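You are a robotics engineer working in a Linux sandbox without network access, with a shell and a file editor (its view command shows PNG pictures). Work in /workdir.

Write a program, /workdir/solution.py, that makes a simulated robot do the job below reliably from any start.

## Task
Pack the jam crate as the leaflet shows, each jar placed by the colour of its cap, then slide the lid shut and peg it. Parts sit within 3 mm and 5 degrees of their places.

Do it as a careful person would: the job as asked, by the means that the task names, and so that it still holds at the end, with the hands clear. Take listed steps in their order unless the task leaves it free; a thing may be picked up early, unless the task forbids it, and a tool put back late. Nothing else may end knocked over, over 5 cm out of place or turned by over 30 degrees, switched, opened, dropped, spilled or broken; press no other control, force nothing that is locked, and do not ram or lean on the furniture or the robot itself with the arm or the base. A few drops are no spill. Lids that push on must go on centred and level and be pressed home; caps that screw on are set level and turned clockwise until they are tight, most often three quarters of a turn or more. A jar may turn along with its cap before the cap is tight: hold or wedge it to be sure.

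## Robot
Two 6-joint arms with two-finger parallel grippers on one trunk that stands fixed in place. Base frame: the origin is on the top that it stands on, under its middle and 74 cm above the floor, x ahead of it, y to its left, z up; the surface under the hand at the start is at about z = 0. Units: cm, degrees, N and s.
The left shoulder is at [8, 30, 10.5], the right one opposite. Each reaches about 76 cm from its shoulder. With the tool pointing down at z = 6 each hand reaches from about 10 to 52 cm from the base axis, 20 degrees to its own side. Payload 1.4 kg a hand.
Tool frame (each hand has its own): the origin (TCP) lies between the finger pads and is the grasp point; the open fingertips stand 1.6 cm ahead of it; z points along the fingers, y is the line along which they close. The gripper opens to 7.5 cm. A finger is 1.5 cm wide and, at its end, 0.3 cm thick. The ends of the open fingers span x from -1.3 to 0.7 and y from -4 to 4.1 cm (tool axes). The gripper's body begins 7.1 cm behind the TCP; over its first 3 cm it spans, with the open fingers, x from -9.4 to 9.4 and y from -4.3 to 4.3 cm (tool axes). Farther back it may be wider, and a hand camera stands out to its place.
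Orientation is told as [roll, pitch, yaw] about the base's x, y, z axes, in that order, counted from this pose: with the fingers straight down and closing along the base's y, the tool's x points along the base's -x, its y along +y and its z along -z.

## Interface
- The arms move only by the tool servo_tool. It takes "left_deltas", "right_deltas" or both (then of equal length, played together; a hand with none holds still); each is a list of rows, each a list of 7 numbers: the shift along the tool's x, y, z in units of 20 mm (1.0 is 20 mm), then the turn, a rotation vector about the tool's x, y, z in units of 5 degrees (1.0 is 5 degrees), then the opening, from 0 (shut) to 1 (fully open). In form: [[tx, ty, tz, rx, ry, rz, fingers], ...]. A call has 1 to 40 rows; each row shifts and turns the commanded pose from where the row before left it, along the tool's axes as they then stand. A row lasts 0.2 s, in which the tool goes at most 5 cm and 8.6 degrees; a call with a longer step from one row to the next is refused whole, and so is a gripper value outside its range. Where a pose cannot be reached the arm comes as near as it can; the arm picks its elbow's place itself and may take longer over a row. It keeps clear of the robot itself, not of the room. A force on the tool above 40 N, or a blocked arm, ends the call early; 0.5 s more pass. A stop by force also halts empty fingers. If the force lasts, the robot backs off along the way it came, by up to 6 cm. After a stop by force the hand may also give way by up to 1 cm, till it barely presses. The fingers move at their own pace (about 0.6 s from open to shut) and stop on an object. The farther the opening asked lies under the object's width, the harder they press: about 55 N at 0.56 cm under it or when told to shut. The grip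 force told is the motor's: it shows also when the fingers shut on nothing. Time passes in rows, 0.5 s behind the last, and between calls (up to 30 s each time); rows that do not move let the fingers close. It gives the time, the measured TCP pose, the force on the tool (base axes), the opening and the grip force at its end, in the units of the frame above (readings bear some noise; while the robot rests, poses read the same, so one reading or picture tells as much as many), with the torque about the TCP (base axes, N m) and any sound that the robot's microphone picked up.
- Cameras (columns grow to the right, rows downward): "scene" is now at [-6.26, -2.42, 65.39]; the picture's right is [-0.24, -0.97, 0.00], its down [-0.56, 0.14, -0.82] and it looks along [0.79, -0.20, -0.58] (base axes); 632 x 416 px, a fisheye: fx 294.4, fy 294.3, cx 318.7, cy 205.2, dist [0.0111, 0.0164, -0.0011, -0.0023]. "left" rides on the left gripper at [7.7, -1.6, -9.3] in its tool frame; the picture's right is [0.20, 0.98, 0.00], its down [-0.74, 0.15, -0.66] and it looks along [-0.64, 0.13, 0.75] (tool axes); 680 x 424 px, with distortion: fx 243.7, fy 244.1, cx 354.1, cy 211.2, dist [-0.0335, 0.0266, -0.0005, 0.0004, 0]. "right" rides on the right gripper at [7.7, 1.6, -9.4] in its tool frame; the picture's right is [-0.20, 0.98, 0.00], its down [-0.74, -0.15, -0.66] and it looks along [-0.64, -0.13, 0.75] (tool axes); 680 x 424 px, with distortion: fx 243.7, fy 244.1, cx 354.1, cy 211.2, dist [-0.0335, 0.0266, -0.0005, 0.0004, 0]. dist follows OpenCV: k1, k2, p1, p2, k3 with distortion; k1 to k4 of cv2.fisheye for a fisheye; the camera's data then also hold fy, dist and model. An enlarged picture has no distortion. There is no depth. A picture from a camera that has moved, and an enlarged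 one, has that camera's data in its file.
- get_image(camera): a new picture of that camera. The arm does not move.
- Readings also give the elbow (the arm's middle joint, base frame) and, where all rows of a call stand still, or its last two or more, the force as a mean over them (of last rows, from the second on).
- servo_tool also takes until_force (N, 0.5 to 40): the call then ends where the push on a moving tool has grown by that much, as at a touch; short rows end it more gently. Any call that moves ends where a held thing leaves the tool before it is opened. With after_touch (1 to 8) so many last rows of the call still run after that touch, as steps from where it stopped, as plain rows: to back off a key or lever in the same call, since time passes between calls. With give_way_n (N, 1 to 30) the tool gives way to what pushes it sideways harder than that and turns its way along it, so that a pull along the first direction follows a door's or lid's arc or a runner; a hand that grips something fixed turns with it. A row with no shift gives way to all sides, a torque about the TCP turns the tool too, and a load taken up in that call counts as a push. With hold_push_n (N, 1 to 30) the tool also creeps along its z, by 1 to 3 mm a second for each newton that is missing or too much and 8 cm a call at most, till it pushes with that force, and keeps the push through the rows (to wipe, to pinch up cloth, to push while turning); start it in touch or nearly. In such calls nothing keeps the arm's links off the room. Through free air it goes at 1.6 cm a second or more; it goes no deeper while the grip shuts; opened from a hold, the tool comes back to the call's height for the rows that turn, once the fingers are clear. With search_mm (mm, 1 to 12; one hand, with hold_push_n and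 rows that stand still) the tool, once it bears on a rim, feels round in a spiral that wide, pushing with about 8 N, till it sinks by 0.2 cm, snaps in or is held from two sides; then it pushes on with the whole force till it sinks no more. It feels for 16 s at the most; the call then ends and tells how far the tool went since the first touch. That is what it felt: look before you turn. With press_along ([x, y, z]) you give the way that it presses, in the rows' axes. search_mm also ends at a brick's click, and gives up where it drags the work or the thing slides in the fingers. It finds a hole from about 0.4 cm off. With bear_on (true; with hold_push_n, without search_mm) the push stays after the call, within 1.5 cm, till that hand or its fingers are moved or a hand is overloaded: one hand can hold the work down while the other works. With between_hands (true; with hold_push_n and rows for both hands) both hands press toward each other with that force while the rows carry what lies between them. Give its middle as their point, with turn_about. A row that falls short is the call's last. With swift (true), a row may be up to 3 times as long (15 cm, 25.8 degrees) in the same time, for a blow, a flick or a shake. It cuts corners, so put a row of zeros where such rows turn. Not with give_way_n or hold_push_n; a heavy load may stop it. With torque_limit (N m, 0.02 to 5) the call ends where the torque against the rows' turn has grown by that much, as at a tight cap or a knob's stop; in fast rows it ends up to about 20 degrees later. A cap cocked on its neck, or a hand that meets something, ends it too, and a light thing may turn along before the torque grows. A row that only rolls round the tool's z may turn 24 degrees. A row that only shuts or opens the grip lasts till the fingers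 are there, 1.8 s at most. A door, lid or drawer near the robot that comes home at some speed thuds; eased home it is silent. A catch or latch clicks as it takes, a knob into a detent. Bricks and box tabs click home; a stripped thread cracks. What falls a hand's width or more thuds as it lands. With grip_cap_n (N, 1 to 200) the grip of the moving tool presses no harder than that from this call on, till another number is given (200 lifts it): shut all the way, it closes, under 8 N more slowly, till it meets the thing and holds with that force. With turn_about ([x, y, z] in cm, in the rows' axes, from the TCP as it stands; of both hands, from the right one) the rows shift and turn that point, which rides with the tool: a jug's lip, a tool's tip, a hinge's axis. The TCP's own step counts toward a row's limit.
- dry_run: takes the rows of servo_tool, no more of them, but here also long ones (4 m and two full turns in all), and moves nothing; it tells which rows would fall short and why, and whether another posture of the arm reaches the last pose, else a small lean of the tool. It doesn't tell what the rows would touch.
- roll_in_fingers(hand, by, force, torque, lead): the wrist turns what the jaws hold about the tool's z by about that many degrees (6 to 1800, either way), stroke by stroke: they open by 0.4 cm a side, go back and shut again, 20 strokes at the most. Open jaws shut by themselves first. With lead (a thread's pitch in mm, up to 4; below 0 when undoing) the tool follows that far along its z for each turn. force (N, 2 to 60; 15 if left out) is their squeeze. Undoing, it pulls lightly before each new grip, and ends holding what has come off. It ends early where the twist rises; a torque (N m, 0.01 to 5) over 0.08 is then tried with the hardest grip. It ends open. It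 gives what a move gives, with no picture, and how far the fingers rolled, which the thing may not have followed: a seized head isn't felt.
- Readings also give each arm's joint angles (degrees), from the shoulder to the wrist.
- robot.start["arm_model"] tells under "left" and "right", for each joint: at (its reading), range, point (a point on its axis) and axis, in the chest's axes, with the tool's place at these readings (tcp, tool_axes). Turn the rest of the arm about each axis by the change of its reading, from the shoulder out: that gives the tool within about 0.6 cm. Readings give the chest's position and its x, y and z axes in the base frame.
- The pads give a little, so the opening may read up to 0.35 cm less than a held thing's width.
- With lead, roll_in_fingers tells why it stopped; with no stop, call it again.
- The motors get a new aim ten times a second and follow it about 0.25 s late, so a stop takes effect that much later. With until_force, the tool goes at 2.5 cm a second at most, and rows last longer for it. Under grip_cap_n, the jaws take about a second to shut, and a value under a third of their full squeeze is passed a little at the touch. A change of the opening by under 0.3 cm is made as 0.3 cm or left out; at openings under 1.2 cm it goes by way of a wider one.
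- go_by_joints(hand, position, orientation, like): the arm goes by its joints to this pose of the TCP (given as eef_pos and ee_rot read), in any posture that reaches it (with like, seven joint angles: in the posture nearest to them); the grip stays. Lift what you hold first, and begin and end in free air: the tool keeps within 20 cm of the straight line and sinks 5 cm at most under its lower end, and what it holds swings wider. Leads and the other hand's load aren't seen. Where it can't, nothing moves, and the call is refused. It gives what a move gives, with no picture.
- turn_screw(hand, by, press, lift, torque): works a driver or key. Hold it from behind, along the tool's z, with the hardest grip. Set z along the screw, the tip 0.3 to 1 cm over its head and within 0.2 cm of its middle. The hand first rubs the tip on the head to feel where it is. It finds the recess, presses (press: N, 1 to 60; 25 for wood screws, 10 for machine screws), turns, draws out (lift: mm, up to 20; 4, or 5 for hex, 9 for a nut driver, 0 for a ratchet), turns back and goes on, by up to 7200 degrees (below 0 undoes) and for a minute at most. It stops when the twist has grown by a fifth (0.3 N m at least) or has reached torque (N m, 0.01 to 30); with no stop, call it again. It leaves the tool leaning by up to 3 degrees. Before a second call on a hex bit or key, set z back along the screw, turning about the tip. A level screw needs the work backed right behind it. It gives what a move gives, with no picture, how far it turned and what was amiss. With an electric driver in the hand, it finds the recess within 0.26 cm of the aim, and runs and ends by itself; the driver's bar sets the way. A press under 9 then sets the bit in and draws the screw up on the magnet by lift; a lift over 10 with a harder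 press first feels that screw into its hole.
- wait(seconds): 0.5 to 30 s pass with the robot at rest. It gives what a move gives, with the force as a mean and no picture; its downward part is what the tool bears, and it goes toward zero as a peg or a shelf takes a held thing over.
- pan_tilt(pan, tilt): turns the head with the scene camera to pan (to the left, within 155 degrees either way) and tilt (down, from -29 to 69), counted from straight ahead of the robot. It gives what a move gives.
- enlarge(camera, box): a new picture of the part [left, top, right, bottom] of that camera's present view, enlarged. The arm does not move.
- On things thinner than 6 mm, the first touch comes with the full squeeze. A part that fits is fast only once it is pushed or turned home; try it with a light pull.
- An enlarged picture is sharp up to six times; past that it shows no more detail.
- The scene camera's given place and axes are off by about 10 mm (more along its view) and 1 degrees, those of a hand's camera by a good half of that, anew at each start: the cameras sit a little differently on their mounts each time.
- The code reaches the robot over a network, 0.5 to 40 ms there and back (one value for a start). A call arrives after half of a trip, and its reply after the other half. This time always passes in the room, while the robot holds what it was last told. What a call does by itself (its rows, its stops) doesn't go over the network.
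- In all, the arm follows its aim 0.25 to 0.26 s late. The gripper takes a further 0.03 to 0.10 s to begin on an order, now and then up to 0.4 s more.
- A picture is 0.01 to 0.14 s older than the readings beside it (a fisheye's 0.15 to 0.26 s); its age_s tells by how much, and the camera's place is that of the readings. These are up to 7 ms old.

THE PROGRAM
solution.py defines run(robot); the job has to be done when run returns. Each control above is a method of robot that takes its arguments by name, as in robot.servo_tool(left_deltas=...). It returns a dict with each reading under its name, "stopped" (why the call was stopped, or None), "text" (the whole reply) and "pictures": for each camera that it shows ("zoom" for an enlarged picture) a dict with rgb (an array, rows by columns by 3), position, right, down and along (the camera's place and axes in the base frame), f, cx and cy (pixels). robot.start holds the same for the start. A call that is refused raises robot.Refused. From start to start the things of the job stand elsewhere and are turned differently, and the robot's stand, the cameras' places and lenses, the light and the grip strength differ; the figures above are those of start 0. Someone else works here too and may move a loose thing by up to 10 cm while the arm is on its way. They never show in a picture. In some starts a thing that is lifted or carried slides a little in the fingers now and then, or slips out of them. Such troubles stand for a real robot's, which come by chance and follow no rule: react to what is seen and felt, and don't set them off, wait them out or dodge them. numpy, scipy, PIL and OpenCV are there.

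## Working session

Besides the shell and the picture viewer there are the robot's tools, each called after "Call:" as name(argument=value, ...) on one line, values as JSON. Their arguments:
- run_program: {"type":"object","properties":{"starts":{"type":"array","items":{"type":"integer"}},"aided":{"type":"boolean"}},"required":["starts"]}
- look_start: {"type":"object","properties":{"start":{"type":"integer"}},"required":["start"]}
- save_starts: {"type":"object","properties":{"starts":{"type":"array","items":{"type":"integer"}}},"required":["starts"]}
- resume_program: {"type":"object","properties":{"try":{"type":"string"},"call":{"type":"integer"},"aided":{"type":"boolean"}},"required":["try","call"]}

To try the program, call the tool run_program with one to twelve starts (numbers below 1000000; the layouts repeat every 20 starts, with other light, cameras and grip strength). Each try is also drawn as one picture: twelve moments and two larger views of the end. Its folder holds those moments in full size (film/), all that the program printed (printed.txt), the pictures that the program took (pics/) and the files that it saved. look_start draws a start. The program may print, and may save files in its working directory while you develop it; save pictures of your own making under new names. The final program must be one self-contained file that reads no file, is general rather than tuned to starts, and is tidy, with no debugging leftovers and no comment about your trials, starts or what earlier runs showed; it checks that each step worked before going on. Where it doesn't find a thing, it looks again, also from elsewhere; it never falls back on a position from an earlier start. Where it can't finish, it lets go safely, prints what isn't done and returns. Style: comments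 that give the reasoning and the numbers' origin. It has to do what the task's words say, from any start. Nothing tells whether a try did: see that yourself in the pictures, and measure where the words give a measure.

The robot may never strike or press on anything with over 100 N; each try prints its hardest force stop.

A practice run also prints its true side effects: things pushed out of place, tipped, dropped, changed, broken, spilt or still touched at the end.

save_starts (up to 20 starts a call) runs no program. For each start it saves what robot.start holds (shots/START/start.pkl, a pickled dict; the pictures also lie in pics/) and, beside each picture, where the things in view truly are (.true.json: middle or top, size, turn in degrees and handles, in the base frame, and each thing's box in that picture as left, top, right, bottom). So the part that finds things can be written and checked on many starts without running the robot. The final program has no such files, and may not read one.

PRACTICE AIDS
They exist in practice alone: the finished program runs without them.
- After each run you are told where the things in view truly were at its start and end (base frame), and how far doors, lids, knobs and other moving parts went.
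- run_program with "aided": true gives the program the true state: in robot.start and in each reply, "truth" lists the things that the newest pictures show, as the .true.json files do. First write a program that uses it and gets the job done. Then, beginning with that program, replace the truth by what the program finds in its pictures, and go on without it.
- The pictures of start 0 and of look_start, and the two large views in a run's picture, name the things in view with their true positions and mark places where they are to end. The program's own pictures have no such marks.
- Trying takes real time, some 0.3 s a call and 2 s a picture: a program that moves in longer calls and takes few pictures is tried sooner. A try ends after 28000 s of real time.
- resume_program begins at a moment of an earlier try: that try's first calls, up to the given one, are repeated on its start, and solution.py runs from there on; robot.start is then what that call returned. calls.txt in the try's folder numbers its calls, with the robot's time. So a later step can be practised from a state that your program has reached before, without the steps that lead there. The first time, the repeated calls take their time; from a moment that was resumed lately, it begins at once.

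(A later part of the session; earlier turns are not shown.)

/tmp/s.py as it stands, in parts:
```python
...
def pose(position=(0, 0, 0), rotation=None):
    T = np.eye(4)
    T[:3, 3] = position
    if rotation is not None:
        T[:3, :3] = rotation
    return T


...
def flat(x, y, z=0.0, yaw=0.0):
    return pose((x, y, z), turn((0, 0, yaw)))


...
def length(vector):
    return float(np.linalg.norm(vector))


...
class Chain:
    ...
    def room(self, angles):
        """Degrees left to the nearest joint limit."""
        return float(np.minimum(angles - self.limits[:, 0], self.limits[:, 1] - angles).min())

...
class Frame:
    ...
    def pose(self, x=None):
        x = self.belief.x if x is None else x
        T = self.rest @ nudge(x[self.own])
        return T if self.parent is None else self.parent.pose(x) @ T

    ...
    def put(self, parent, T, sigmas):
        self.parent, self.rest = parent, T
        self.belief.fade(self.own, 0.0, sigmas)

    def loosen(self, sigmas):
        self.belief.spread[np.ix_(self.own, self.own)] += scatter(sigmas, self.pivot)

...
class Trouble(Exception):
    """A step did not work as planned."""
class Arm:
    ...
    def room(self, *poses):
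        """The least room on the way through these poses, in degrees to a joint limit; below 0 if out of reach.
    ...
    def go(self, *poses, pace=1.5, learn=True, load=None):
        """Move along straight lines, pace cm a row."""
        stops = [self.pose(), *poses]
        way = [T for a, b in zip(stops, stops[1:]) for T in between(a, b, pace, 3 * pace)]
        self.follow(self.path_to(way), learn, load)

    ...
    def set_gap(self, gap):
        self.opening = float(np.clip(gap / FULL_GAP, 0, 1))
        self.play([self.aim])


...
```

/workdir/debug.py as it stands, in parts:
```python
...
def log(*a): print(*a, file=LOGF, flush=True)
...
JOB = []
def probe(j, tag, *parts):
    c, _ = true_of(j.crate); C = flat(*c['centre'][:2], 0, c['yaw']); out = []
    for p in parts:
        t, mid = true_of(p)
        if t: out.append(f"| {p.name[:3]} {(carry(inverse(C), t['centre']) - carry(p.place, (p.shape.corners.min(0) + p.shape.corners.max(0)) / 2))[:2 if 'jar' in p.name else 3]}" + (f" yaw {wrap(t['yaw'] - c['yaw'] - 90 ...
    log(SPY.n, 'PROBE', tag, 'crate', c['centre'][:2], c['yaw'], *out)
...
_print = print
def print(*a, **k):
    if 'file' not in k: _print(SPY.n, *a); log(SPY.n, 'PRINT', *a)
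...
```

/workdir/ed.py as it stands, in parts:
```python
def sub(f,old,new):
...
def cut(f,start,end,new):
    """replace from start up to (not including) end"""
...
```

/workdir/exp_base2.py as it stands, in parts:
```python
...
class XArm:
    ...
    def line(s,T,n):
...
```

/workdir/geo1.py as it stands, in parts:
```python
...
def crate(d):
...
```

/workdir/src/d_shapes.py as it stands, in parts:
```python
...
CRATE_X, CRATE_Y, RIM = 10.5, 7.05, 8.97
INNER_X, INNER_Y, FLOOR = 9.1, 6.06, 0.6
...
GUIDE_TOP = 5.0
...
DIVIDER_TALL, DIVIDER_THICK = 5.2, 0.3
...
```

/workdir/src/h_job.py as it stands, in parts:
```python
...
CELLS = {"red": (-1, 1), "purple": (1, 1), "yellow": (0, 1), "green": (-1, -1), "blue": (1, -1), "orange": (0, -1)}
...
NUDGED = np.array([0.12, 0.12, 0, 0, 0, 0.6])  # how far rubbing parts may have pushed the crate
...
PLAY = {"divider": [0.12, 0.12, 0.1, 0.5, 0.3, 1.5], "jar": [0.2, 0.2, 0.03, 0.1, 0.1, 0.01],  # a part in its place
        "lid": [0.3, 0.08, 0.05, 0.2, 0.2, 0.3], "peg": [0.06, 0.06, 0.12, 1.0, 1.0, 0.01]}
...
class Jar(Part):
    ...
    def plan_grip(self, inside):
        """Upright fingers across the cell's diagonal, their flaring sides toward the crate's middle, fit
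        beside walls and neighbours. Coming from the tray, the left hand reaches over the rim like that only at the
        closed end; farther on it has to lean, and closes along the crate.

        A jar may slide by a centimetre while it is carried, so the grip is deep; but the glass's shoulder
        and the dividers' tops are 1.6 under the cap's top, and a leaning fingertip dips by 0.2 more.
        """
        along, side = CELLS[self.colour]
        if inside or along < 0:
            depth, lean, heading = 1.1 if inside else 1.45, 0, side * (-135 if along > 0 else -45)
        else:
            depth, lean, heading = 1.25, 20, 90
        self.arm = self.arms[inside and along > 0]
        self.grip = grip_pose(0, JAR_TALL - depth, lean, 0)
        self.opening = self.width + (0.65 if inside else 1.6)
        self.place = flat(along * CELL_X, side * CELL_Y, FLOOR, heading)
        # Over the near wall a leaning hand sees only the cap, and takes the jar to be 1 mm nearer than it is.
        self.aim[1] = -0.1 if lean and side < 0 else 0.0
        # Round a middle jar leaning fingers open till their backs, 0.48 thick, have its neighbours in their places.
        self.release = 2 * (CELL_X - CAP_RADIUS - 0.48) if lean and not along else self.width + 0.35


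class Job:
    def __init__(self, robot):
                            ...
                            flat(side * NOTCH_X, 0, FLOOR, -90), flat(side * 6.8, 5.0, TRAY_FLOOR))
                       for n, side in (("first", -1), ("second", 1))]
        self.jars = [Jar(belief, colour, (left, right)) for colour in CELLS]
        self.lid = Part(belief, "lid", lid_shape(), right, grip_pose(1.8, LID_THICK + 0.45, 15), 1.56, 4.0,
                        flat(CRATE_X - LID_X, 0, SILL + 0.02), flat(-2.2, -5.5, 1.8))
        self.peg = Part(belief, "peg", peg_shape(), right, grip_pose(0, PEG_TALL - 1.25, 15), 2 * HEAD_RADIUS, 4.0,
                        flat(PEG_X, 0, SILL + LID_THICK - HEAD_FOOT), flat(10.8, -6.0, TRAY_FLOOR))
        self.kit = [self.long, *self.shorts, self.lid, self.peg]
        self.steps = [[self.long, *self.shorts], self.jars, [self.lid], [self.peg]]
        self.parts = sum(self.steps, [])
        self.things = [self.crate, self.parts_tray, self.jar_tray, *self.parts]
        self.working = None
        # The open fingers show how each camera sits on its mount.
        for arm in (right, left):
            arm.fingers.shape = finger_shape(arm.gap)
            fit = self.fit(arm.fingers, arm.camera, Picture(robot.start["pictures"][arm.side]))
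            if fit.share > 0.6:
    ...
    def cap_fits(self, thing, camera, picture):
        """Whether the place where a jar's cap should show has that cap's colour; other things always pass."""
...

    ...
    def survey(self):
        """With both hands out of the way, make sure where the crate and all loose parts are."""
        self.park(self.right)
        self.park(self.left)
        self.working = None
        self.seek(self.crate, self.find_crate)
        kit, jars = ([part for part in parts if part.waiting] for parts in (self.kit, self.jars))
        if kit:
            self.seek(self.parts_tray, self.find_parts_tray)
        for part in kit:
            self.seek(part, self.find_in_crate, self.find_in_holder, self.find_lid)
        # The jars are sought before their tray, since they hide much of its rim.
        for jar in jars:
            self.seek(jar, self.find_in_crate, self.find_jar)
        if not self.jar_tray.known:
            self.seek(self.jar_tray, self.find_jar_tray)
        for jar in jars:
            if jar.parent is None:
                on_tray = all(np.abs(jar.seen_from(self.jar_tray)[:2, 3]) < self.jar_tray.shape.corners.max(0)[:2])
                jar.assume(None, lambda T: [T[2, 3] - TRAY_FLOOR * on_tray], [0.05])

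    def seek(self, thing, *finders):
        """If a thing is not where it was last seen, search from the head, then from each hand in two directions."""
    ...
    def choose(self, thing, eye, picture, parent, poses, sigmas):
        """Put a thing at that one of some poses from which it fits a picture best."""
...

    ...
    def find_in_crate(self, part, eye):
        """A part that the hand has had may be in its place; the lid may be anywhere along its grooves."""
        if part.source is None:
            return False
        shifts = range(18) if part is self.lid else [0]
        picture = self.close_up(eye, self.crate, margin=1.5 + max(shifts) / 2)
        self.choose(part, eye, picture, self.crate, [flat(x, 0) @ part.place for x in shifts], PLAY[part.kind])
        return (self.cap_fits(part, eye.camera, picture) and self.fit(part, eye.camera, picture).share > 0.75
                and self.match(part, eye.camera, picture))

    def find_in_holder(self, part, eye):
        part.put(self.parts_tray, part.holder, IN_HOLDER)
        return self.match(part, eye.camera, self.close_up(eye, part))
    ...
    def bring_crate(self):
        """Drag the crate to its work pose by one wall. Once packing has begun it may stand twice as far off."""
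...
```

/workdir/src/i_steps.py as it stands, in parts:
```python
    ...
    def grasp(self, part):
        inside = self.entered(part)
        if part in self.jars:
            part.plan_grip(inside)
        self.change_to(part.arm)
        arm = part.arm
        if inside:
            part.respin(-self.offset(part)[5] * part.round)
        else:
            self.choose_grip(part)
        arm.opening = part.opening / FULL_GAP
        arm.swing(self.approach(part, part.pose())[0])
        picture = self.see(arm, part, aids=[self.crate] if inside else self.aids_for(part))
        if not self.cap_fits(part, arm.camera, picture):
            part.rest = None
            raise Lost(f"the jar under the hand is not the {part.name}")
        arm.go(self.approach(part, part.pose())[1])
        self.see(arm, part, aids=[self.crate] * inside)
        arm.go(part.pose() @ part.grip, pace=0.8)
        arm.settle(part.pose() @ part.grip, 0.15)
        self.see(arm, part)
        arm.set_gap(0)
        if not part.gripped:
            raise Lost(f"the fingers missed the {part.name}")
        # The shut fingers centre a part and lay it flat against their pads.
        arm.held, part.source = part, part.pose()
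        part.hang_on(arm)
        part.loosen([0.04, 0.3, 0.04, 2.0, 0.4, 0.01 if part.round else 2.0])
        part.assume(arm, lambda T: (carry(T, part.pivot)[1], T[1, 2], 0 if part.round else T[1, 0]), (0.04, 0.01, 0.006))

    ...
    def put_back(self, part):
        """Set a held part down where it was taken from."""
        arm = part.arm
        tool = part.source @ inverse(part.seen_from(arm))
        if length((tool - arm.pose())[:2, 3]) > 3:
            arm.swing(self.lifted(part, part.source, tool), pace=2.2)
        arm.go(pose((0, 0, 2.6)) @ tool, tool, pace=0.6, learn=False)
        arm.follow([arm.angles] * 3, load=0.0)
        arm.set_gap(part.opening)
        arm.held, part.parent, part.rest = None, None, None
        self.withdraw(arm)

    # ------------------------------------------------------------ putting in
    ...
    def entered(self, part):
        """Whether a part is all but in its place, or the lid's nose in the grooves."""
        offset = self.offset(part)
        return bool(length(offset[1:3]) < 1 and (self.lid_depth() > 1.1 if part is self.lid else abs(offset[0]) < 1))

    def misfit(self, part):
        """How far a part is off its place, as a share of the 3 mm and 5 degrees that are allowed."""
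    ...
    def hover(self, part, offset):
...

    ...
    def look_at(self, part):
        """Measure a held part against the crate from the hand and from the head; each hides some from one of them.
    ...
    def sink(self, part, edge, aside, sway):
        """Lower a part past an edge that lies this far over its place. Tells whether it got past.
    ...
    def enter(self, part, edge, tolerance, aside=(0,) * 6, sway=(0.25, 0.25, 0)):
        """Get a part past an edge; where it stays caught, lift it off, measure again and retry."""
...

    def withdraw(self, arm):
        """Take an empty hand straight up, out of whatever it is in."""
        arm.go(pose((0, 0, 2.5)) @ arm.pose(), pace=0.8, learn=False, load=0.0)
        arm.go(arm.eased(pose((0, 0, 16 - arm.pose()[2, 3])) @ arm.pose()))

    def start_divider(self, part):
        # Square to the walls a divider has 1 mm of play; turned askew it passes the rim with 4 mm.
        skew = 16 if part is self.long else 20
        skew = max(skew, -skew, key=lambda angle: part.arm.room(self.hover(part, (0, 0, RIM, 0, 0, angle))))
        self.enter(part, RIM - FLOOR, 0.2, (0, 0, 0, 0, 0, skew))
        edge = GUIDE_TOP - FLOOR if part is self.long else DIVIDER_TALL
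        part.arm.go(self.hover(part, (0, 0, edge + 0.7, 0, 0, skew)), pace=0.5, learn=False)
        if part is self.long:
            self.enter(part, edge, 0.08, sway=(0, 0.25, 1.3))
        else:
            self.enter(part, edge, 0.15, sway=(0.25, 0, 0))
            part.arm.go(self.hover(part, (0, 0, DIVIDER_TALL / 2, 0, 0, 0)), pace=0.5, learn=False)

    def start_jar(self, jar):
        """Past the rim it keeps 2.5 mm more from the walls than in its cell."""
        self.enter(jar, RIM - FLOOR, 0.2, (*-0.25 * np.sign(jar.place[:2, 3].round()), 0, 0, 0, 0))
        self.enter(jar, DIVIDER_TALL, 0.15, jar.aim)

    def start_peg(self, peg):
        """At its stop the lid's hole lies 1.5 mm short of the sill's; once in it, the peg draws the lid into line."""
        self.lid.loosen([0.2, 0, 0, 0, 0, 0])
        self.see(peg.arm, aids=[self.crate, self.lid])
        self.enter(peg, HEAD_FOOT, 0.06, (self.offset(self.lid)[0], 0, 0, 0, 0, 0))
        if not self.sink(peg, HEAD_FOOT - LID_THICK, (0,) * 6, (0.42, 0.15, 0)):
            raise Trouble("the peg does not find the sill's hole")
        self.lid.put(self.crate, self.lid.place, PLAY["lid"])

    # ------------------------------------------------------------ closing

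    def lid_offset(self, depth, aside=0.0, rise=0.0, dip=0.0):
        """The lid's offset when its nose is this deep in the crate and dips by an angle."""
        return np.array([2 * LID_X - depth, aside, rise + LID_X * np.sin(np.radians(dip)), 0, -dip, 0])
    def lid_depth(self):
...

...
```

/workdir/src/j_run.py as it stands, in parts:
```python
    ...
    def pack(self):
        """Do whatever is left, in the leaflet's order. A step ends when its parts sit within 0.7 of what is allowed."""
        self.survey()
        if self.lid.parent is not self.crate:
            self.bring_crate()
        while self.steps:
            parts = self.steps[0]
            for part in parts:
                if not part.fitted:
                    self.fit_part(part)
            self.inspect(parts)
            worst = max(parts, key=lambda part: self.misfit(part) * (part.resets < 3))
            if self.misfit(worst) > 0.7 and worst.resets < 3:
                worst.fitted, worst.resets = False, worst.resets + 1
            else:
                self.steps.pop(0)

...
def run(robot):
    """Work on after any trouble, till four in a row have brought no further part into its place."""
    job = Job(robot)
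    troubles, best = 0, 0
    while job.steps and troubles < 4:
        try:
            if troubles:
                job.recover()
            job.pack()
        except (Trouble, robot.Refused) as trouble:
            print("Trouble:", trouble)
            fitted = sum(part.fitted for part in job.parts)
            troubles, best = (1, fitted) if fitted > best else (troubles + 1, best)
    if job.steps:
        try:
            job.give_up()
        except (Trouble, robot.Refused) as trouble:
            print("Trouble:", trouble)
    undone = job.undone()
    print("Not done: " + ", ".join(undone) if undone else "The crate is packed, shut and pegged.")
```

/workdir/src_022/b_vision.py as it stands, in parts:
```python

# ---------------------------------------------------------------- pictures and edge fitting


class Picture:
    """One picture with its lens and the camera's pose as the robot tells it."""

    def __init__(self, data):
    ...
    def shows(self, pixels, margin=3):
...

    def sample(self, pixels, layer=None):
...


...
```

```bash
cd /workdir; cat debug.py; echo ------; cat scen.py; cat scen.txt; echo -----; cat est.py; cat ev.sh; cat js2.py; cat ed.py; ls runs | tail -30; diff src_022/d_shapes.py src/d_shapes.py
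```

```text
# ---- development aids
import pickle, time as _time, os as _os
np.set_printoptions(precision=2, suppress=True, linewidth=200)
LOGF = open('log.txt', 'w')
def log(*a): print(*a, file=LOGF, flush=True)
class Spy:
    last_truth = None
    def __init__(s, robot): s._r, s.n, s.start, s.Refused, s.truth, s.replies, s.t = robot, 0, robot.start, robot.Refused, {}, [], 0
    def __getattr__(s, name):
        def call(**kw):
            r = getattr(s._r, name)(**kw); s.n += 1; s.t = r.get('time', s.t)
            if r.get('stopped'): log(s.n, 'STOPPED', r['stopped'])
            extra = [l for l in r['text'].split('\n') if any(w in l for w in ('sound', 'heard', 'thud', 'click', 'out of reach', 'microphone'))]
            if extra: log(s.n, 'TEXT', extra)
            if 'pictures' in r and r['pictures']: s.last_truth = r.get('truth')
            s.replies.append((name, {k: v for k, v in r.items() if k != 'pictures'}))
            return r
        return call
NAMES = {'crate': 'jam crate', 'red jar': 'strawberry', 'yellow jar': 'quince', 'purple jar': 'plum', 'green jar': 'gooseberry', 'orange jar': 'apricot', 'blue jar': 'blueberry', 'lid': 'sliding lid', 'peg': 'lid peg', 'long divider': 'long div', 'first short divider': 'short div', 'second short divider': 'short div'}
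def true_of(thing):
    tr = getattr(SPY, 'last_truth', None)
    if isinstance(tr, dict): tr = tr.get('things')
    c = [t for t in (tr or []) if NAMES.get(thing.name, '?') in t['name'] and 'leaflet' not in t['name']]
    mid = carry(thing.pose(), (thing.shape.corners.min(0) + thing.shape.corners.max(0)) / 2)
    return min(c, key=lambda t: length(np.array(t['centre']) - mid), default=None), mid
_Fit_init, _Fit_accept = Fit.__init__, Fit.accept
DRAWN = {}
def _init(self, thing, camera, picture, screens, leeway=(0,) * 6):
    t = _time.time(); _Fit_init(self, thing, camera, picture, screens, leeway)
    log(f'{SPY.n:4d} fit {thing.name:16s} share {self.share:.2f} n {self.count:3d} odd {self.oddness:5.1f} shift', self.shift, 'LOOSE' if np.any(leeway) else '', f'{_time.time() - t:.1f}s')
    self._pic, self._screens = picture, screens
def _accept(self):
    _Fit_accept(self); p = self._pic
    if np.any(self.leeway): log(SPY.n, 'MOVED', self.thing.name, self.shift)
    if not hasattr(p, 'drawn'): p.drawn = cv2.resize(p.rgb[:, :, ::-1].copy(), None, fx=1.5, fy=1.5, interpolation=cv2.INTER_CUBIC); p.number = SPY.n
    P, _, _ = self.thing.shape.samples(p, self.pose, 4, self._screens)
    for u in (p.pixels(carry(self.pose, P)) + .5) * 1.5 - .5: cv2.circle(p.drawn, (int(round(u[0])), int(round(u[1]))), 1, (255, 255, 0), -1)
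    cv2.imwrite(f'ov_{p.number:03d}.jpg', p.drawn)
    t, mid = true_of(self.thing)
    if t is not None and JOB:
        c, _ = true_of(JOB[0].crate); rel = ''
        if c is not None and self.thing is not JOB[0].crate and JOB[0].crate.rest is not None:
            mine = carry(inverse(JOB[0].crate.pose()), mid); C = flat(*c['centre'][:2], 0, c['yaw'])
            rel = f"in crate {mine} true {carry(inverse(C), t['centre'])} yaw {t.get('yaw')} tilt {t.get('tilt')}"
        log('         ok: world err', mid - t['centre'], f"yaw err {wrap(yaw_of(self.thing.pose()) - (t.get('yaw') or 0), 180):.1f}", rel)
Fit.__init__, Fit.accept = _init, _accept
JOB = []
def probe(j, tag, *parts):
    c, _ = true_of(j.crate); C = flat(*c['centre'][:2], 0, c['yaw']); out = []
    for p in parts:
        t, mid = true_of(p)
        if t: out.append(f"| {p.name[:3]} {(carry(inverse(C), t['centre']) - carry(p.place, (p.shape.corners.min(0) + p.shape.corners.max(0)) / 2))[:2 if 'jar' in p.name else 3]}" + (f" yaw {wrap(t['yaw'] - c['yaw'] - 90, 180)}" if 'short' in p.name else ''))
    log(SPY.n, 'PROBE', tag, 'crate', c['centre'][:2], c['yaw'], *out)
def frames_of(j):
    d = {t.name: t for t in j.things}; d.update(mount=j.head.mount, zoom=j.head.camera)
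    for a in (j.left, j.right): d.update({a.side: a, a.side + 'cam': a.camera, a.side + 'fing': a.fingers})
    return d
def checkpoint(j):
    d = frames_of(j); names = {id(f): n for n, f in d.items()}; st = dict(x=j.belief.x, spread=j.belief.spread, wide=j.head.wide.__dict__, n=SPY.n, frames={})
    for n, f in d.items():
        if isinstance(f, Arm): st['frames'][n] = dict({k: v for k, v in f.__dict__.items() if k in 'load lag lag_spread angles opening aim aim_known reading gap force'.split()}, held=f.held and f.held.name)
        else: st['frames'][n] = dict({k: v for k, v in f.__dict__.items() if k in 'own rest fitted source resets grip place opening release aim'.split()}, parent=names.get(id(f.parent)), **({'arm': f.arm.side} if isinstance(f, Part) else {}))
    st['working'], st['steps'] = j.working and j.working.side, len(j.steps)
    pickle.dump(st, open(f'ck_{SPY.n:03d}.pkl', 'wb'))
def restore(robot, folder, n):
    robot.start = pickle.load(open(f'{folder}/start.pkl', 'rb')); pickle.dump(robot.start, open('start.pkl', 'wb'))
    class Stub:
        start = robot.start
        pan_tilt = wait = lambda s, **k: None
        def get_image(s, camera): return s.start
    j = Job(Stub()); j.robot = j.head.robot = j.left.robot = j.right.robot = robot; st = pickle.load(open(f'{folder}/ck_{n:03d}.pkl', 'rb')); d = frames_of(j); robot.n = n
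    j.belief.x, j.belief.spread = st['x'], st['spread']; j.head.wide = Picture.__new__(Picture); j.head.wide.__dict__.update(st['wide'])
    for k, v in st['frames'].items():
        d[k].__dict__.update({a: d.get(b) if a in ('parent', 'held', 'arm') else b for a, b in v.items()})
    j.working, j.steps = d.get(st.get('working')), j.steps[4 - st.get('steps', 4):]
    return j
def _trace(cls, name):
    f = getattr(cls, name)
    def g(self, *a, **k):
        log(f'{SPY.n:4d} t={SPY.t:.0f} >', name, *[getattr(x, 'name', getattr(x, 'side', x if np.isscalar(x) else '')) for x in a])
        if name.startswith(('fit_part', 'bring', 'recover', 'inspect')): checkpoint(self)
        r = f(self, *a, **k)
        if name in ('sink', 'seat', 'line_up'): log('       ', name, r, 'offset', self.offset(a[0]), f'height {self.height(a[0]):.2f}')
        if name == 'inspect':
            log(SPY.n, 'INSPECT', *[f'| {p.name[:3]} {self.offset(p)[:2]} {self.misfit(p):.2f}' for p in a[0]])
            if SPY.last_truth: probe(self, 'true', *a[0])
        return r
    setattr(cls, name, g)
for _n in 'survey seek peer bring_crate view_crate fit_part grasp lift bring line_up try_grooves slide_shut inspect recover give_up sink seat let_go'.split():
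    if hasattr(Job, _n): _trace(Job, _n)
_go = Arm.go
def _g(self, *poses, **k):
    _go(self, *poses, **k); T = self.pose(); W = poses[-1]
    log(f'{SPY.n:4d} go {self.side}', W[:3, 3], 'miss', T[:3, 3] - W[:3, 3], turn_of(T @ inverse(W)), 'F', self.force, 'gap', self.gap)
Arm.go = _g
LAGS = []; _ll = Arm.learn_lag
def _l(self, lags, causes, travel):
    LAGS.append((self.side, self.held and self.held.name, lags, causes, travel, self.chain.levers(self.angles, (0, 0, 3.5)))); _ll(self, lags, causes, travel)
Arm.learn_lag = _l
_Job_init = Job.__init__
def _ji(self, robot): _Job_init(self, robot); JOB.append(self)
Job.__init__ = _ji
_print = print
def print(*a, **k):
    if 'file' not in k: _print(SPY.n, *a); log(SPY.n, 'PRINT', *a)
    else: _print(*a, **k)
_cs = Job.cap_fits
def _c(self, jar, camera, picture):
    if jar in self.jars: log(SPY.n, 'cap', jar.name, round(float(picture.sample(picture.pixels(carry(jar.seen_from(camera), CAP_DISC))[None], coloured(picture, jar.colour)).mean()), 2))
    return _cs(self, jar, camera, picture)
Job.cap_fits = _c
_run = run
def run(robot):
    global SPY
    SPY = Spy(robot); t = _time.time(); pickle.dump(robot.start, open('start.pkl', 'wb'))
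    try: _run(SPY)
    finally:
        log('real time', round(_time.time() - t)); pickle.dump(SPY.replies, open('replies.pkl', 'wb')); pickle.dump(LAGS, open('lags.pkl', 'wb'))
------


# ---- forced troubles
def _scenario(robot):
    for n in range(20):
        s = pickle.load(open(f'/workdir/shots/{n}/start.pkl', 'rb'))
        if np.allclose(s['pictures']['scene']['position'], robot.start['pictures']['scene']['position'], atol=0.011) and np.allclose(s['left_eef_pos'], robot.start['left_eef_pos'], atol=0.06): return n
def once(name, test, action, before=False, times=1):
    f, left = getattr(Job, name), [times]
    def g(self, *a, **k):
        hit = left[0] > 0 and test(self, *a)
        if hit: left[0] -= 1
        if hit and before: log(SPY.n, 'PRINT forced', name); r = action(self, *a); return r
        r = f(self, *a, **k)
        if hit: log(SPY.n, 'PRINT forced', name); action(self, *a)
        return r
    setattr(Job, name, g)
def drop(j, p, *a):
    p.arm.set_gap(p.arm.gap + 1.0); p.arm.robot.wait(seconds=0.5); p.arm.go(pose((0, 0, 2.5 * (p.arm.pose()[2, 3] < 14))) @ p.arm.pose()); p.arm.set_gap(0); p.arm.aim_known = False
    raise Trouble('forced drop')
def low_drop(h):
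    def act(j, p): p.arm.go(pose((0, 0, h)) @ p.arm.pose(), pace=0.6, learn=False, load=p.weight); drop(j, p)
    return act
def fail(j, p, *a): raise Trouble('forced failure')
def slid(j, p): j.put_back(p); raise Lost('forced slide')
def mid_drop(j, p):
    A, B = p.arm.pose(), j.hover(p, (0, 0, CLEAR_Z - p.place[2, 3], 0, 0, 0)); W = between(A, B, 1, 3); p.arm.go(W[len(W) * 2 // 5]); drop(j, p)
def named(*names): return lambda j, p, *a: p.name in names
def blind(finder, *names): once(finder, lambda j, t, eye: t.name in names and eye is j.head, lambda *a: False, True, len(names))
_run2 = run
def run(robot):
    n = _scenario(robot); log('0 PRINT scenario', n)
    exec(open('/workdir/scen.txt').read(), globals(), dict(n=n))
    _run2(robot)
if n == 0: once('lift', named('red jar'), slid); once('lift', named('purple jar'), slid); once('lift', named('peg'), slid); once('lift', named('lid'), slid); once('lift', named('first short divider'), slid)
if n == 1: blind('find_crate', 'crate'); once('lift', named('lid'), low_drop(3.5), True)
if n == 2: blind('find_parts_tray', 'parts tray'); blind('find_jar', 'blue jar'); once('try_grooves', named('lid'), drop)
if n == 3: once('bring', named('lid'), drop)
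if n == 4: once('start_jar', named('yellow jar'), fail, True, 9)
if n == 5: once('start_divider', named('long divider'), fail, True, 9)
if n == 6: once('bring', named('purple jar'), drop)
if n == 7: once('bring', named('red jar'), mid_drop, True)
if n == 8: once('lift', named('first short divider'), low_drop(2.0), True)
if n == 9: once('lift', named('peg'), low_drop(2.0), True)
if n == 10: once('lift', named('long divider'), low_drop(4.0), True)
if n == 11: once('bring', named('green jar'), drop)
-----
"""estimation-only replay of the carries of a run, with source patches"""
from replay import *
import re,sys
from multiprocessing import Pool
f=lambda t:np.array(t.split(),float)
def carry_errors(args):
    d,patches,kind=args; d=os.path.abspath(d); src=open(d+'/solution.py').read()
    for a,b in patches: assert a in src,a; src=src.replace(a,b)
    src=src.replace("cv2.imwrite(f'ov_","0 and cv2.imwrite(f'ov_")
    L=open(d+'/log.txt').read(); w=f'/tmp/rp{os.getpid()}'; os.makedirs(w,exist_ok=True); cwd=os.getcwd(); os.chdir(w); out=[]
    G={}; exec(src,G)
    for m in re.finditer(rf'(\d+) t=\d+ > bring (.*{kind})\n',L):
        n=int(m.group(1)); e=re.search(r'(\d+) t=\d+ > (let_go|recover)',L[m.end():]); end=int(e.group(1))
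        r=Replay(d,n); S=G['Spy'](r); G['SPY']=S; G['JOB'].clear(); j=G['restore'](S,d,n); p=[q for q in j.parts if q.name==m.group(2)][0]; arm=p.arm
        while r.n<end:
            name=r.R[r.n][0]
            try:
                if name in('servo_tool','go_by_joints'): arm.read(getattr(S,name)())
                elif name=='get_image':
                    j.crate.loosen(G['NUDGED']*.5); j.look_at(p); t,mid=G['true_of'](p); c,_=G['true_of'](j.crate)
                    if t and c:
                        mine=G['carry'](G['inverse'](j.crate.pose()),mid); tr=G['carry'](G['inverse'](G['flat'](*c['centre'][:2],0,c['yaw'])),t['centre'])
                        out.append((d[-2:],r.n,p.name,tr[2],mine-tr))
                else: getattr(S,name)()
            except (G['Trouble'],AssertionError) as ex: out.append((d[-2:],r.n,p.name,-1,np.zeros(3)))
    os.chdir(cwd); return out
def trial(run,patches,kind='jar',starts=None):
    D=[d for d in sorted(glob.glob(f'/workdir/runs/{run}_*')) if not starts or int(d.split('start')[-1]) in starts]
    with Pool(2) as P: O=sum(P.map(carry_errors,[(d,patches,kind) for d in D]),[])
    np.set_printoptions(precision=2,suppress=True,linewidth=200); print('lost',[o[:3] for o in O if o[3]<0])
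    for name in dict.fromkeys(o[2] for o in O):
        s=f'{name[:6]:7s}'
        for lo,hi in((11,20),(6,11),(0,6)):
            E=np.array([o[4] for o in O if o[2]==name and lo<o[3]<=hi])
            if len(E): s+=f' | {E.mean(0)} sd {E.std(0)}'
        print(s)
    E=np.array([o[4] for o in O if o[3]>0]); print('rms',np.sqrt((E**2).mean(0)).round(3),'worst',[(o[:3],o[4].round(2)) for o in sorted(O,key=lambda o:-np.linalg.norm(o[4]))[:3]],flush=True)
    return O
LOOSE=("if fit.share < 0.9 or fit.oddness > 15:","if fit.share < (0.9 if thing is self.crate else 0.75) or fit.oddness > 12:")
def BLUR(k): return ("/ breadth\n",f"/ breadth * ({k} if thing.parent is camera.parent else 1)\n")
def LIN(g): return [("profile = sum(picture.sample(line + side * along[:, None]) for side in (-3, -1.5, 0, 1.5, 3)) / 5\n    slope = np.sqrt(((profile[:, 2:] - profile[:, :-2]) ** 2).mean(-1))",
 f"profile = sum(np.exp({g}*picture.sample(line + side * along[:, None])) for side in (-3, -1.5, 0, 1.5, 3)) / 5\n    rise = profile[:, 2:] - profile[:, :-2]; slope = np.sqrt((rise ** 2).mean(-1)); strength = np.sqrt(((rise / profile[:, 1:-1]) ** 2).mean(-1))[:, 1:-1] / {g}"),
 ("(here > FAINT_EDGE)","(strength > FAINT_EDGE)"),("return offsets, here * peak","return offsets, strength * peak")]
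#!/bin/bash
# ev.sh RUN : notable events of each try
for d in /workdir/runs/$1*; do echo "== $(basename $d)"; grep -h 'PRINT\|MOVED\|STOPPED\|TEXT\|sink False\|real time\|> peer' $d/log.txt | sed -e 's/  */ /g' -e 's/\[ /[/g' -e 's/ \]/]/g' | cut -c1-200 | head -${2:-14}; grep -h 'PROBE.*red\|INSPECT.*red' $d/log.txt | sed -e 's/  */ /g' -e 's/\[ /[/g' -e 's/ \]/]/g' -e 's/PROBE true crate[^|]*/TRUE/' | tail -${3:-2}; done
import re,sys,glob,numpy as np
np.set_printoptions(precision=2,suppress=True,linewidth=200)
f=lambda t:np.array(t.split(),float)
P={'red':(-6.1,3.05),'purple':(6.1,3.05),'yellow':(0,3.05),'green':(-6.1,-3.05),'blue':(6.1,-3.05),'orange':(0,-3.05)}
R={c:[] for c in P}
for d in sorted(glob.glob('runs/'+sys.argv[1]+'*')):
    L=open(d+'/log.txt').read()
    first=L[:L.index('INSPECT | red')] if 'INSPECT | red' in L else L
    ins=re.search(r'INSPECT \| red.*',L)
    for c in P:
        m=list(re.finditer(rf'> seat {c} jar',first))
        if not m or not ins: continue
        s=first[m[-1].start():]; a=s.index('> let_go'); seat=s[:a]; lg=s[a:]
        fits=re.findall(rf'fit {c} jar.*\n.*in crate \[(.*?)\] true \[(.*?)\] yaw \S+ tilt (\S+)',seat)
        after=re.search(rf'fit {c} jar.*\n.*in crate \[(.*?)\] true \[(.*?)\]',lg)
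        off=f(re.search(r'seat None offset \[(.*?)\]',seat).group(1))
        fin=f(re.search(rf'\| {c[:3]} \[(.*?)\]',ins.group(0)).group(1))
        if not fits or not after: continue
        R[c].append(np.r_[len(fits),off[:2],off[3:5],f(fits[-1][1])[:2]-P[c],float(fits[-1][2]),f(after.group(2))[:2]-P[c],fin])
print('n  belief_xy  belief_tilt  true_xy tilt  after_xy  inspect_xy')
for c in P:
    A=np.array(R[c]); print(c,len(A)); print('  mean',A.mean(0)); print('  sd  ',A.std(0))
    if len(sys.argv)>2: print(A)
def sub(f,old,new):
    f='/workdir/'+f; s=open(f).read(); assert s.count(old)==1,(f,s.count(old),old); open(f,'w').write(s.replace(old,new))
def cut(f,start,end,new):
    """replace from start up to (not including) end"""
    f='/workdir/'+f; s=open(f).read(); i=s.index(start); j=len(s) if end is None else s.index(end,i+1); open(f,'w').write(s[:i]+new+s[j:])
019_start39
020_start33
020_start37
020_start38
020_start39
021_start38
022_start33
022_start37
022_start38
022_start39
022_start40
022_start41
022_start42
022_start43
022_start44
022_start45
022_start46
022_start47
023_start0
023_start1
023_start10
023_start11
023_start2
023_start3
023_start4
023_start5
023_start6
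023_start7
023_start8
023_start9
92,94c92,96
<     shaft, head = (PEG_RADIUS, 0, HEAD_FOOT), (HEAD_RADIUS, HEAD_FOOT, PEG_TALL - 0.33)
<     return Shape([ring(HEAD_RADIUS, head[2]), ring(0.5, PEG_TALL), ring(HEAD_RADIUS, HEAD_FOOT), ring(PEG_RADIUS, 0)],
<                  [drum(*shaft), drum(*head) + ring(0.5, PEG_TALL, count=12)], [shaft, head])
---
>     """Dark against the bright wood, it shows about 0.4 mm slimmer and shorter than it is."""
>     shaft, head = (PEG_RADIUS - 0.04, 0.04, HEAD_FOOT), (HEAD_RADIUS - 0.04, HEAD_FOOT, PEG_TALL - 0.33)
>     top = ring(0.5, PEG_TALL - 0.04)
>     return Shape([ring(head[0], head[2]), top, ring(*head[:2]), ring(*shaft[:2])],
>                  [drum(shaft[0], 0, HEAD_FOOT), drum(*head) + top[::4]], [shaft, head])
```

```bash
cd /workdir; cp src_022/d_shapes.py src/d_shapes.py; cat > /tmp/p1.py <<'EOF'
import sys; sys.path.insert(0,'/workdir')
from ed import *
# edges located in the light domain
sub('src/b_vision.py', '''    profile = sum(picture.sample(line + side * along[:, None]) for side in (-3, -1.5, 0, 1.5, 3)) / 5
    slope = np.sqrt(((profile[:, 2:] - profile[:, :-2]) ** 2).mean(-1))
    before, here, after = slope[:, :-2], slope[:, 1:-1], slope[:, 2:]
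    peak = (here > before) & (here >= after) & (here > FAINT_EDGE) & picture.shows(line[:, 2:-2], 1)
    offsets = steps[2:-2] + 0.25 * (before - after) / np.minimum(before - 2 * here + after, -1e-9) * peak
    return offsets, here * peak


FAINT_EDGE = 0.012  # change of log brightness per px: about twice the cameras' grain after averaging
CLEAR_EDGE = 0.05
''', '''    # Blur mixes light, so an edge lies where the light changes most; that goes with the square of a pixel's value.
    light = sum(np.exp(2 * picture.sample(line + side * along[:, None])) for side in (-3, -1.5, 0, 1.5, 3))
    rise = light[:, 2:] - light[:, :-2]
    slope = np.sqrt((rise**2).mean(-1))
    strength = np.sqrt(((rise / light[:, 1:-1]) ** 2).mean(-1))[:, 1:-1] / 2
    before, here, after = slope[:, :-2], slope[:, 1:-1], slope[:, 2:]
    peak = (here > before) & (here >= after) & (strength > FAINT_EDGE) & picture.shows(line[:, 2:-2], 1)
    offsets = steps[2:-2] + 0.25 * (before - after) / np.minimum(before - 2 * here + after, -1e-9) * peak
    return offsets, strength * peak
''')
sub('src/b_vision.py', '''# ---------------------------------------------------------------- pictures and edge fitting

''', '''# ---------------------------------------------------------------- pictures and edge fitting

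# Strengths of edges, as the change of log brightness per px; the faintest is twice the cameras' averaged grain.
FAINT_EDGE, CLEAR_EDGE = 0.012, 0.05

''')
# dividers
cut('src/i_steps.py','    def start_divider(self, part):','    def start_jar(self, jar):','''    def start_divider(self, part):
        """Square to the walls a divider has 1 mm of play; turned askew it passes the rim with 4 mm."""
        skew = 16 if part is self.long else 20
        skew = max(skew, -skew, key=lambda angle: part.arm.room(self.hover(part, (0, 0, RIM, 0, 0, angle))))
        self.enter(part, RIM - FLOOR, 0.2, (0, 0, 0, 0, 0, skew))
        edge = GUIDE_TOP - FLOOR if part is self.long else DIVIDER_TALL
        part.arm.go(self.hover(part, (0, 0, edge + 0.7, 0, 0, skew)), pace=0.5, learn=False)
        (self.find_guides if part is self.long else self.find_notch)(part, edge)

    def find_guides(self, part, edge):
        """Rubbing may turn the empty crate, and then an end of the long divider goes down beside its guides."""
        for _ in range(3):
            self.enter(part, edge, 0.08, sway=(0, 0.2, 1.0))
            self.look_at(part)
            if self.in_guides():
                return
            part.arm.go(pose((0, 0, 1.1)) @ part.arm.pose(), pace=0.4, learn=False)
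        raise Trouble("the long divider misses its guides")

    def in_guides(self):
        """Between its guides an end of the long divider is 0.6 mm off the middle at most, beside them 7 mm."""
        offset = self.offset(self.long)
        return abs(offset[1]) + INNER_X * abs(np.radians(offset[5])) < 0.35

    def find_notch(self, part, edge):
        """First a short divider's cut has to take the long one, and half way down the long one's notch takes it."""
        self.enter(part, edge, 0.15, sway=(0.25, 0, 0))
        if not self.sink(part, DIVIDER_TALL / 2, (0,) * 6, (0.25, 0, 0)):
            raise Trouble(f"the {part.name} does not find its notch")

''')
sub('src/i_steps.py','''        offset = self.offset(part)
        return bool(length(offset[1:3]) < 1 and (self.lid_depth() > 1.1 if part is self.lid else abs(offset[0]) < 1))
''','''        offset = self.offset(part)
        along = self.lid_depth() > 1.1 if part is self.lid else abs(offset[0]) < 1
        return bool(along and length(offset[1:3]) < 1 and (part is not self.long or self.in_guides()))
''')
sub('src/h_job.py','self.steps = [[self.long, *self.shorts], self.jars, [self.lid], [self.peg]]','self.steps = [[self.long], self.shorts, self.jars, [self.lid], [self.peg]]')
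sub('debug.py',"j.steps[4 - st.get('steps', 4):]","j.steps[-st['steps']:]")
# release
sub('src/i_steps.py','''        arm = part.arm
        arm.set_gap(part.release)
        arm.held = None
        part.put(self.crate, part.place, PLAY[part.kind])
        self.crate.loosen(NUDGED)
        self.withdraw(arm)
''','''        """The hand springs aside as it opens, so it is led up from where it held the part."""
        arm, tool = part.arm, part.arm.pose()
        arm.set_gap(part.release)
        arm.held = None
        part.put(self.crate, part.place, PLAY[part.kind])
        self.crate.loosen(NUDGED)
        self.withdraw(arm, tool)
''')
sub('src/i_steps.py','''    def withdraw(self, arm):
        """Take an empty hand straight up, out of whatever it is in."""
        arm.go(pose((0, 0, 2.5)) @ arm.pose(), pace=0.8, learn=False, load=0.0)
''','''    def withdraw(self, arm, tool):
        """Take an empty hand straight up from a pose, out of whatever it is in."""
        arm.go(*[pose((0, 0, rise)) @ tool for rise in (0.2, 2.5)], pace=0.8, learn=False, load=0.0)
''')
sub('src/i_steps.py','''        arm.held, part.parent, part.rest = None, None, None
        self.withdraw(arm)
''','''        arm.held, part.parent, part.rest = None, None, None
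        self.withdraw(arm, arm.pose())
''')
sub('src/j_run.py','self.withdraw(arm)','self.withdraw(arm, arm.pose())')
sub('src/h_job.py','''        # Over the near wall a leaning hand sees only the cap, and takes the jar to be 1 mm nearer than it is.
        self.aim[1] = -0.1 if lean and side < 0 else 0.0
''','')
# lid false positive
sub('src/h_job.py','''        self.choose(part, eye, picture, self.crate, [flat(x, 0) @ part.place for x in shifts], PLAY[part.kind])
''','''        self.choose(part, eye, picture, self.crate, [flat(x, 0) @ part.place for x in shifts], PLAY[part.kind])
        # The crate's rim passes for a lid that is all but shut, but such a lid would hide the caps at the open end.
        if part is self.lid and self.lid_depth() > 8 and any(
                self.cap_fits(jar, eye.camera, picture) for jar in self.jars if CELLS[jar.colour][0] > 0):
            return False
''')
sub('src/h_job.py','self.seek(part, self.find_in_crate, self.find_in_holder, self.find_lid)','self.seek(part, self.find_in_holder, self.find_in_crate, self.find_lid)')
sub('src/j_run.py','''        if self.lid.parent is not self.crate:
            self.bring_crate()
''','''        if self.lid.source is None or self.right.held is self.lid:
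            self.bring_crate()
''')
sub('src/j_run.py','''        except (Trouble, robot.Refused) as trouble:
            print("Trouble:", trouble)
            fitted''','''        except Exception as trouble:
            print("Trouble:", trouble)
            fitted''')
sub('src/j_run.py','''        except (Trouble, robot.Refused) as trouble:
            print("Trouble:", trouble)
    undone''','''        except Exception as trouble:
            print("Trouble:", trouble)
    undone''')
sub('debug.py','''    if t is not None and JOB:
        c, _''','''    if t is not None and JOB and JOB[0].crate.rest is not None:
        c, _''')
sub('debug.py',"if SPY.last_truth: probe(self, 'true', *a[0])","if SPY.last_truth: probe(self, 'true', *a[0], *(self.shorts + [self.long] if a[0] is self.jars else []))")
sub('debug.py',"    if 'file' not in k: _print(SPY.n, *a); log(SPY.n, 'PRINT', *a)","    if len(a) > 1 and isinstance(a[1], Exception) and not isinstance(a[1], Trouble):\n        import traceback; log(SPY.n, 'PRINT EXC', traceback.format_exc())\n    if 'file' not in k: _print(SPY.n, *a); log(SPY.n, 'PRINT', *a)")
sub('debug.py',"give_up sink seat let_go'","give_up sink seat let_go find_guides find_notch'")
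EOF
python3 /tmp/p1.py && ./build.sh && grep -n "aim" src/h_job.py src/i_steps.py src/j_run.py | grep -v aim_known; time OMP_NUM_THREADS=1 python3 mock.py 0 2>&1 | tail -5
```

```text
src/h_job.py:38:        self.place, self.holder, self.aim = place, holder, np.zeros(6)
src/i_steps.py:161:        The arm is a spring of under 1 N per mm, so aiming 6 mm beyond the edge presses with about 5 N.
src/i_steps.py:190:        arm, aside = part.arm, part.aim.copy()
src/i_steps.py:193:                aside[:2] -= 0.7 * (self.offset(part) - part.aim)[:2]
src/i_steps.py:204:            if length((self.offset(part) - part.aim)[:2]) < 0.14:
src/i_steps.py:257:        self.enter(jar, DIVIDER_TALL, 0.15, jar.aim)
src/i_steps.py:303:        """Push the lid along in stages, each aimed anew, and at last 4 mm beyond its stop: that is about 4 N."""
src/j_run.py:25:                self.line_up(part, part.aim + (0, 0, 0.7, 0, 0, 0), 0.1)
406 The crate is packed, shut and pegged.
layout 0 robot time 396 calls 212 pics 194 cpu 15
real	0m15.061s
user	0m14.697s
sys	0m0.284s
```

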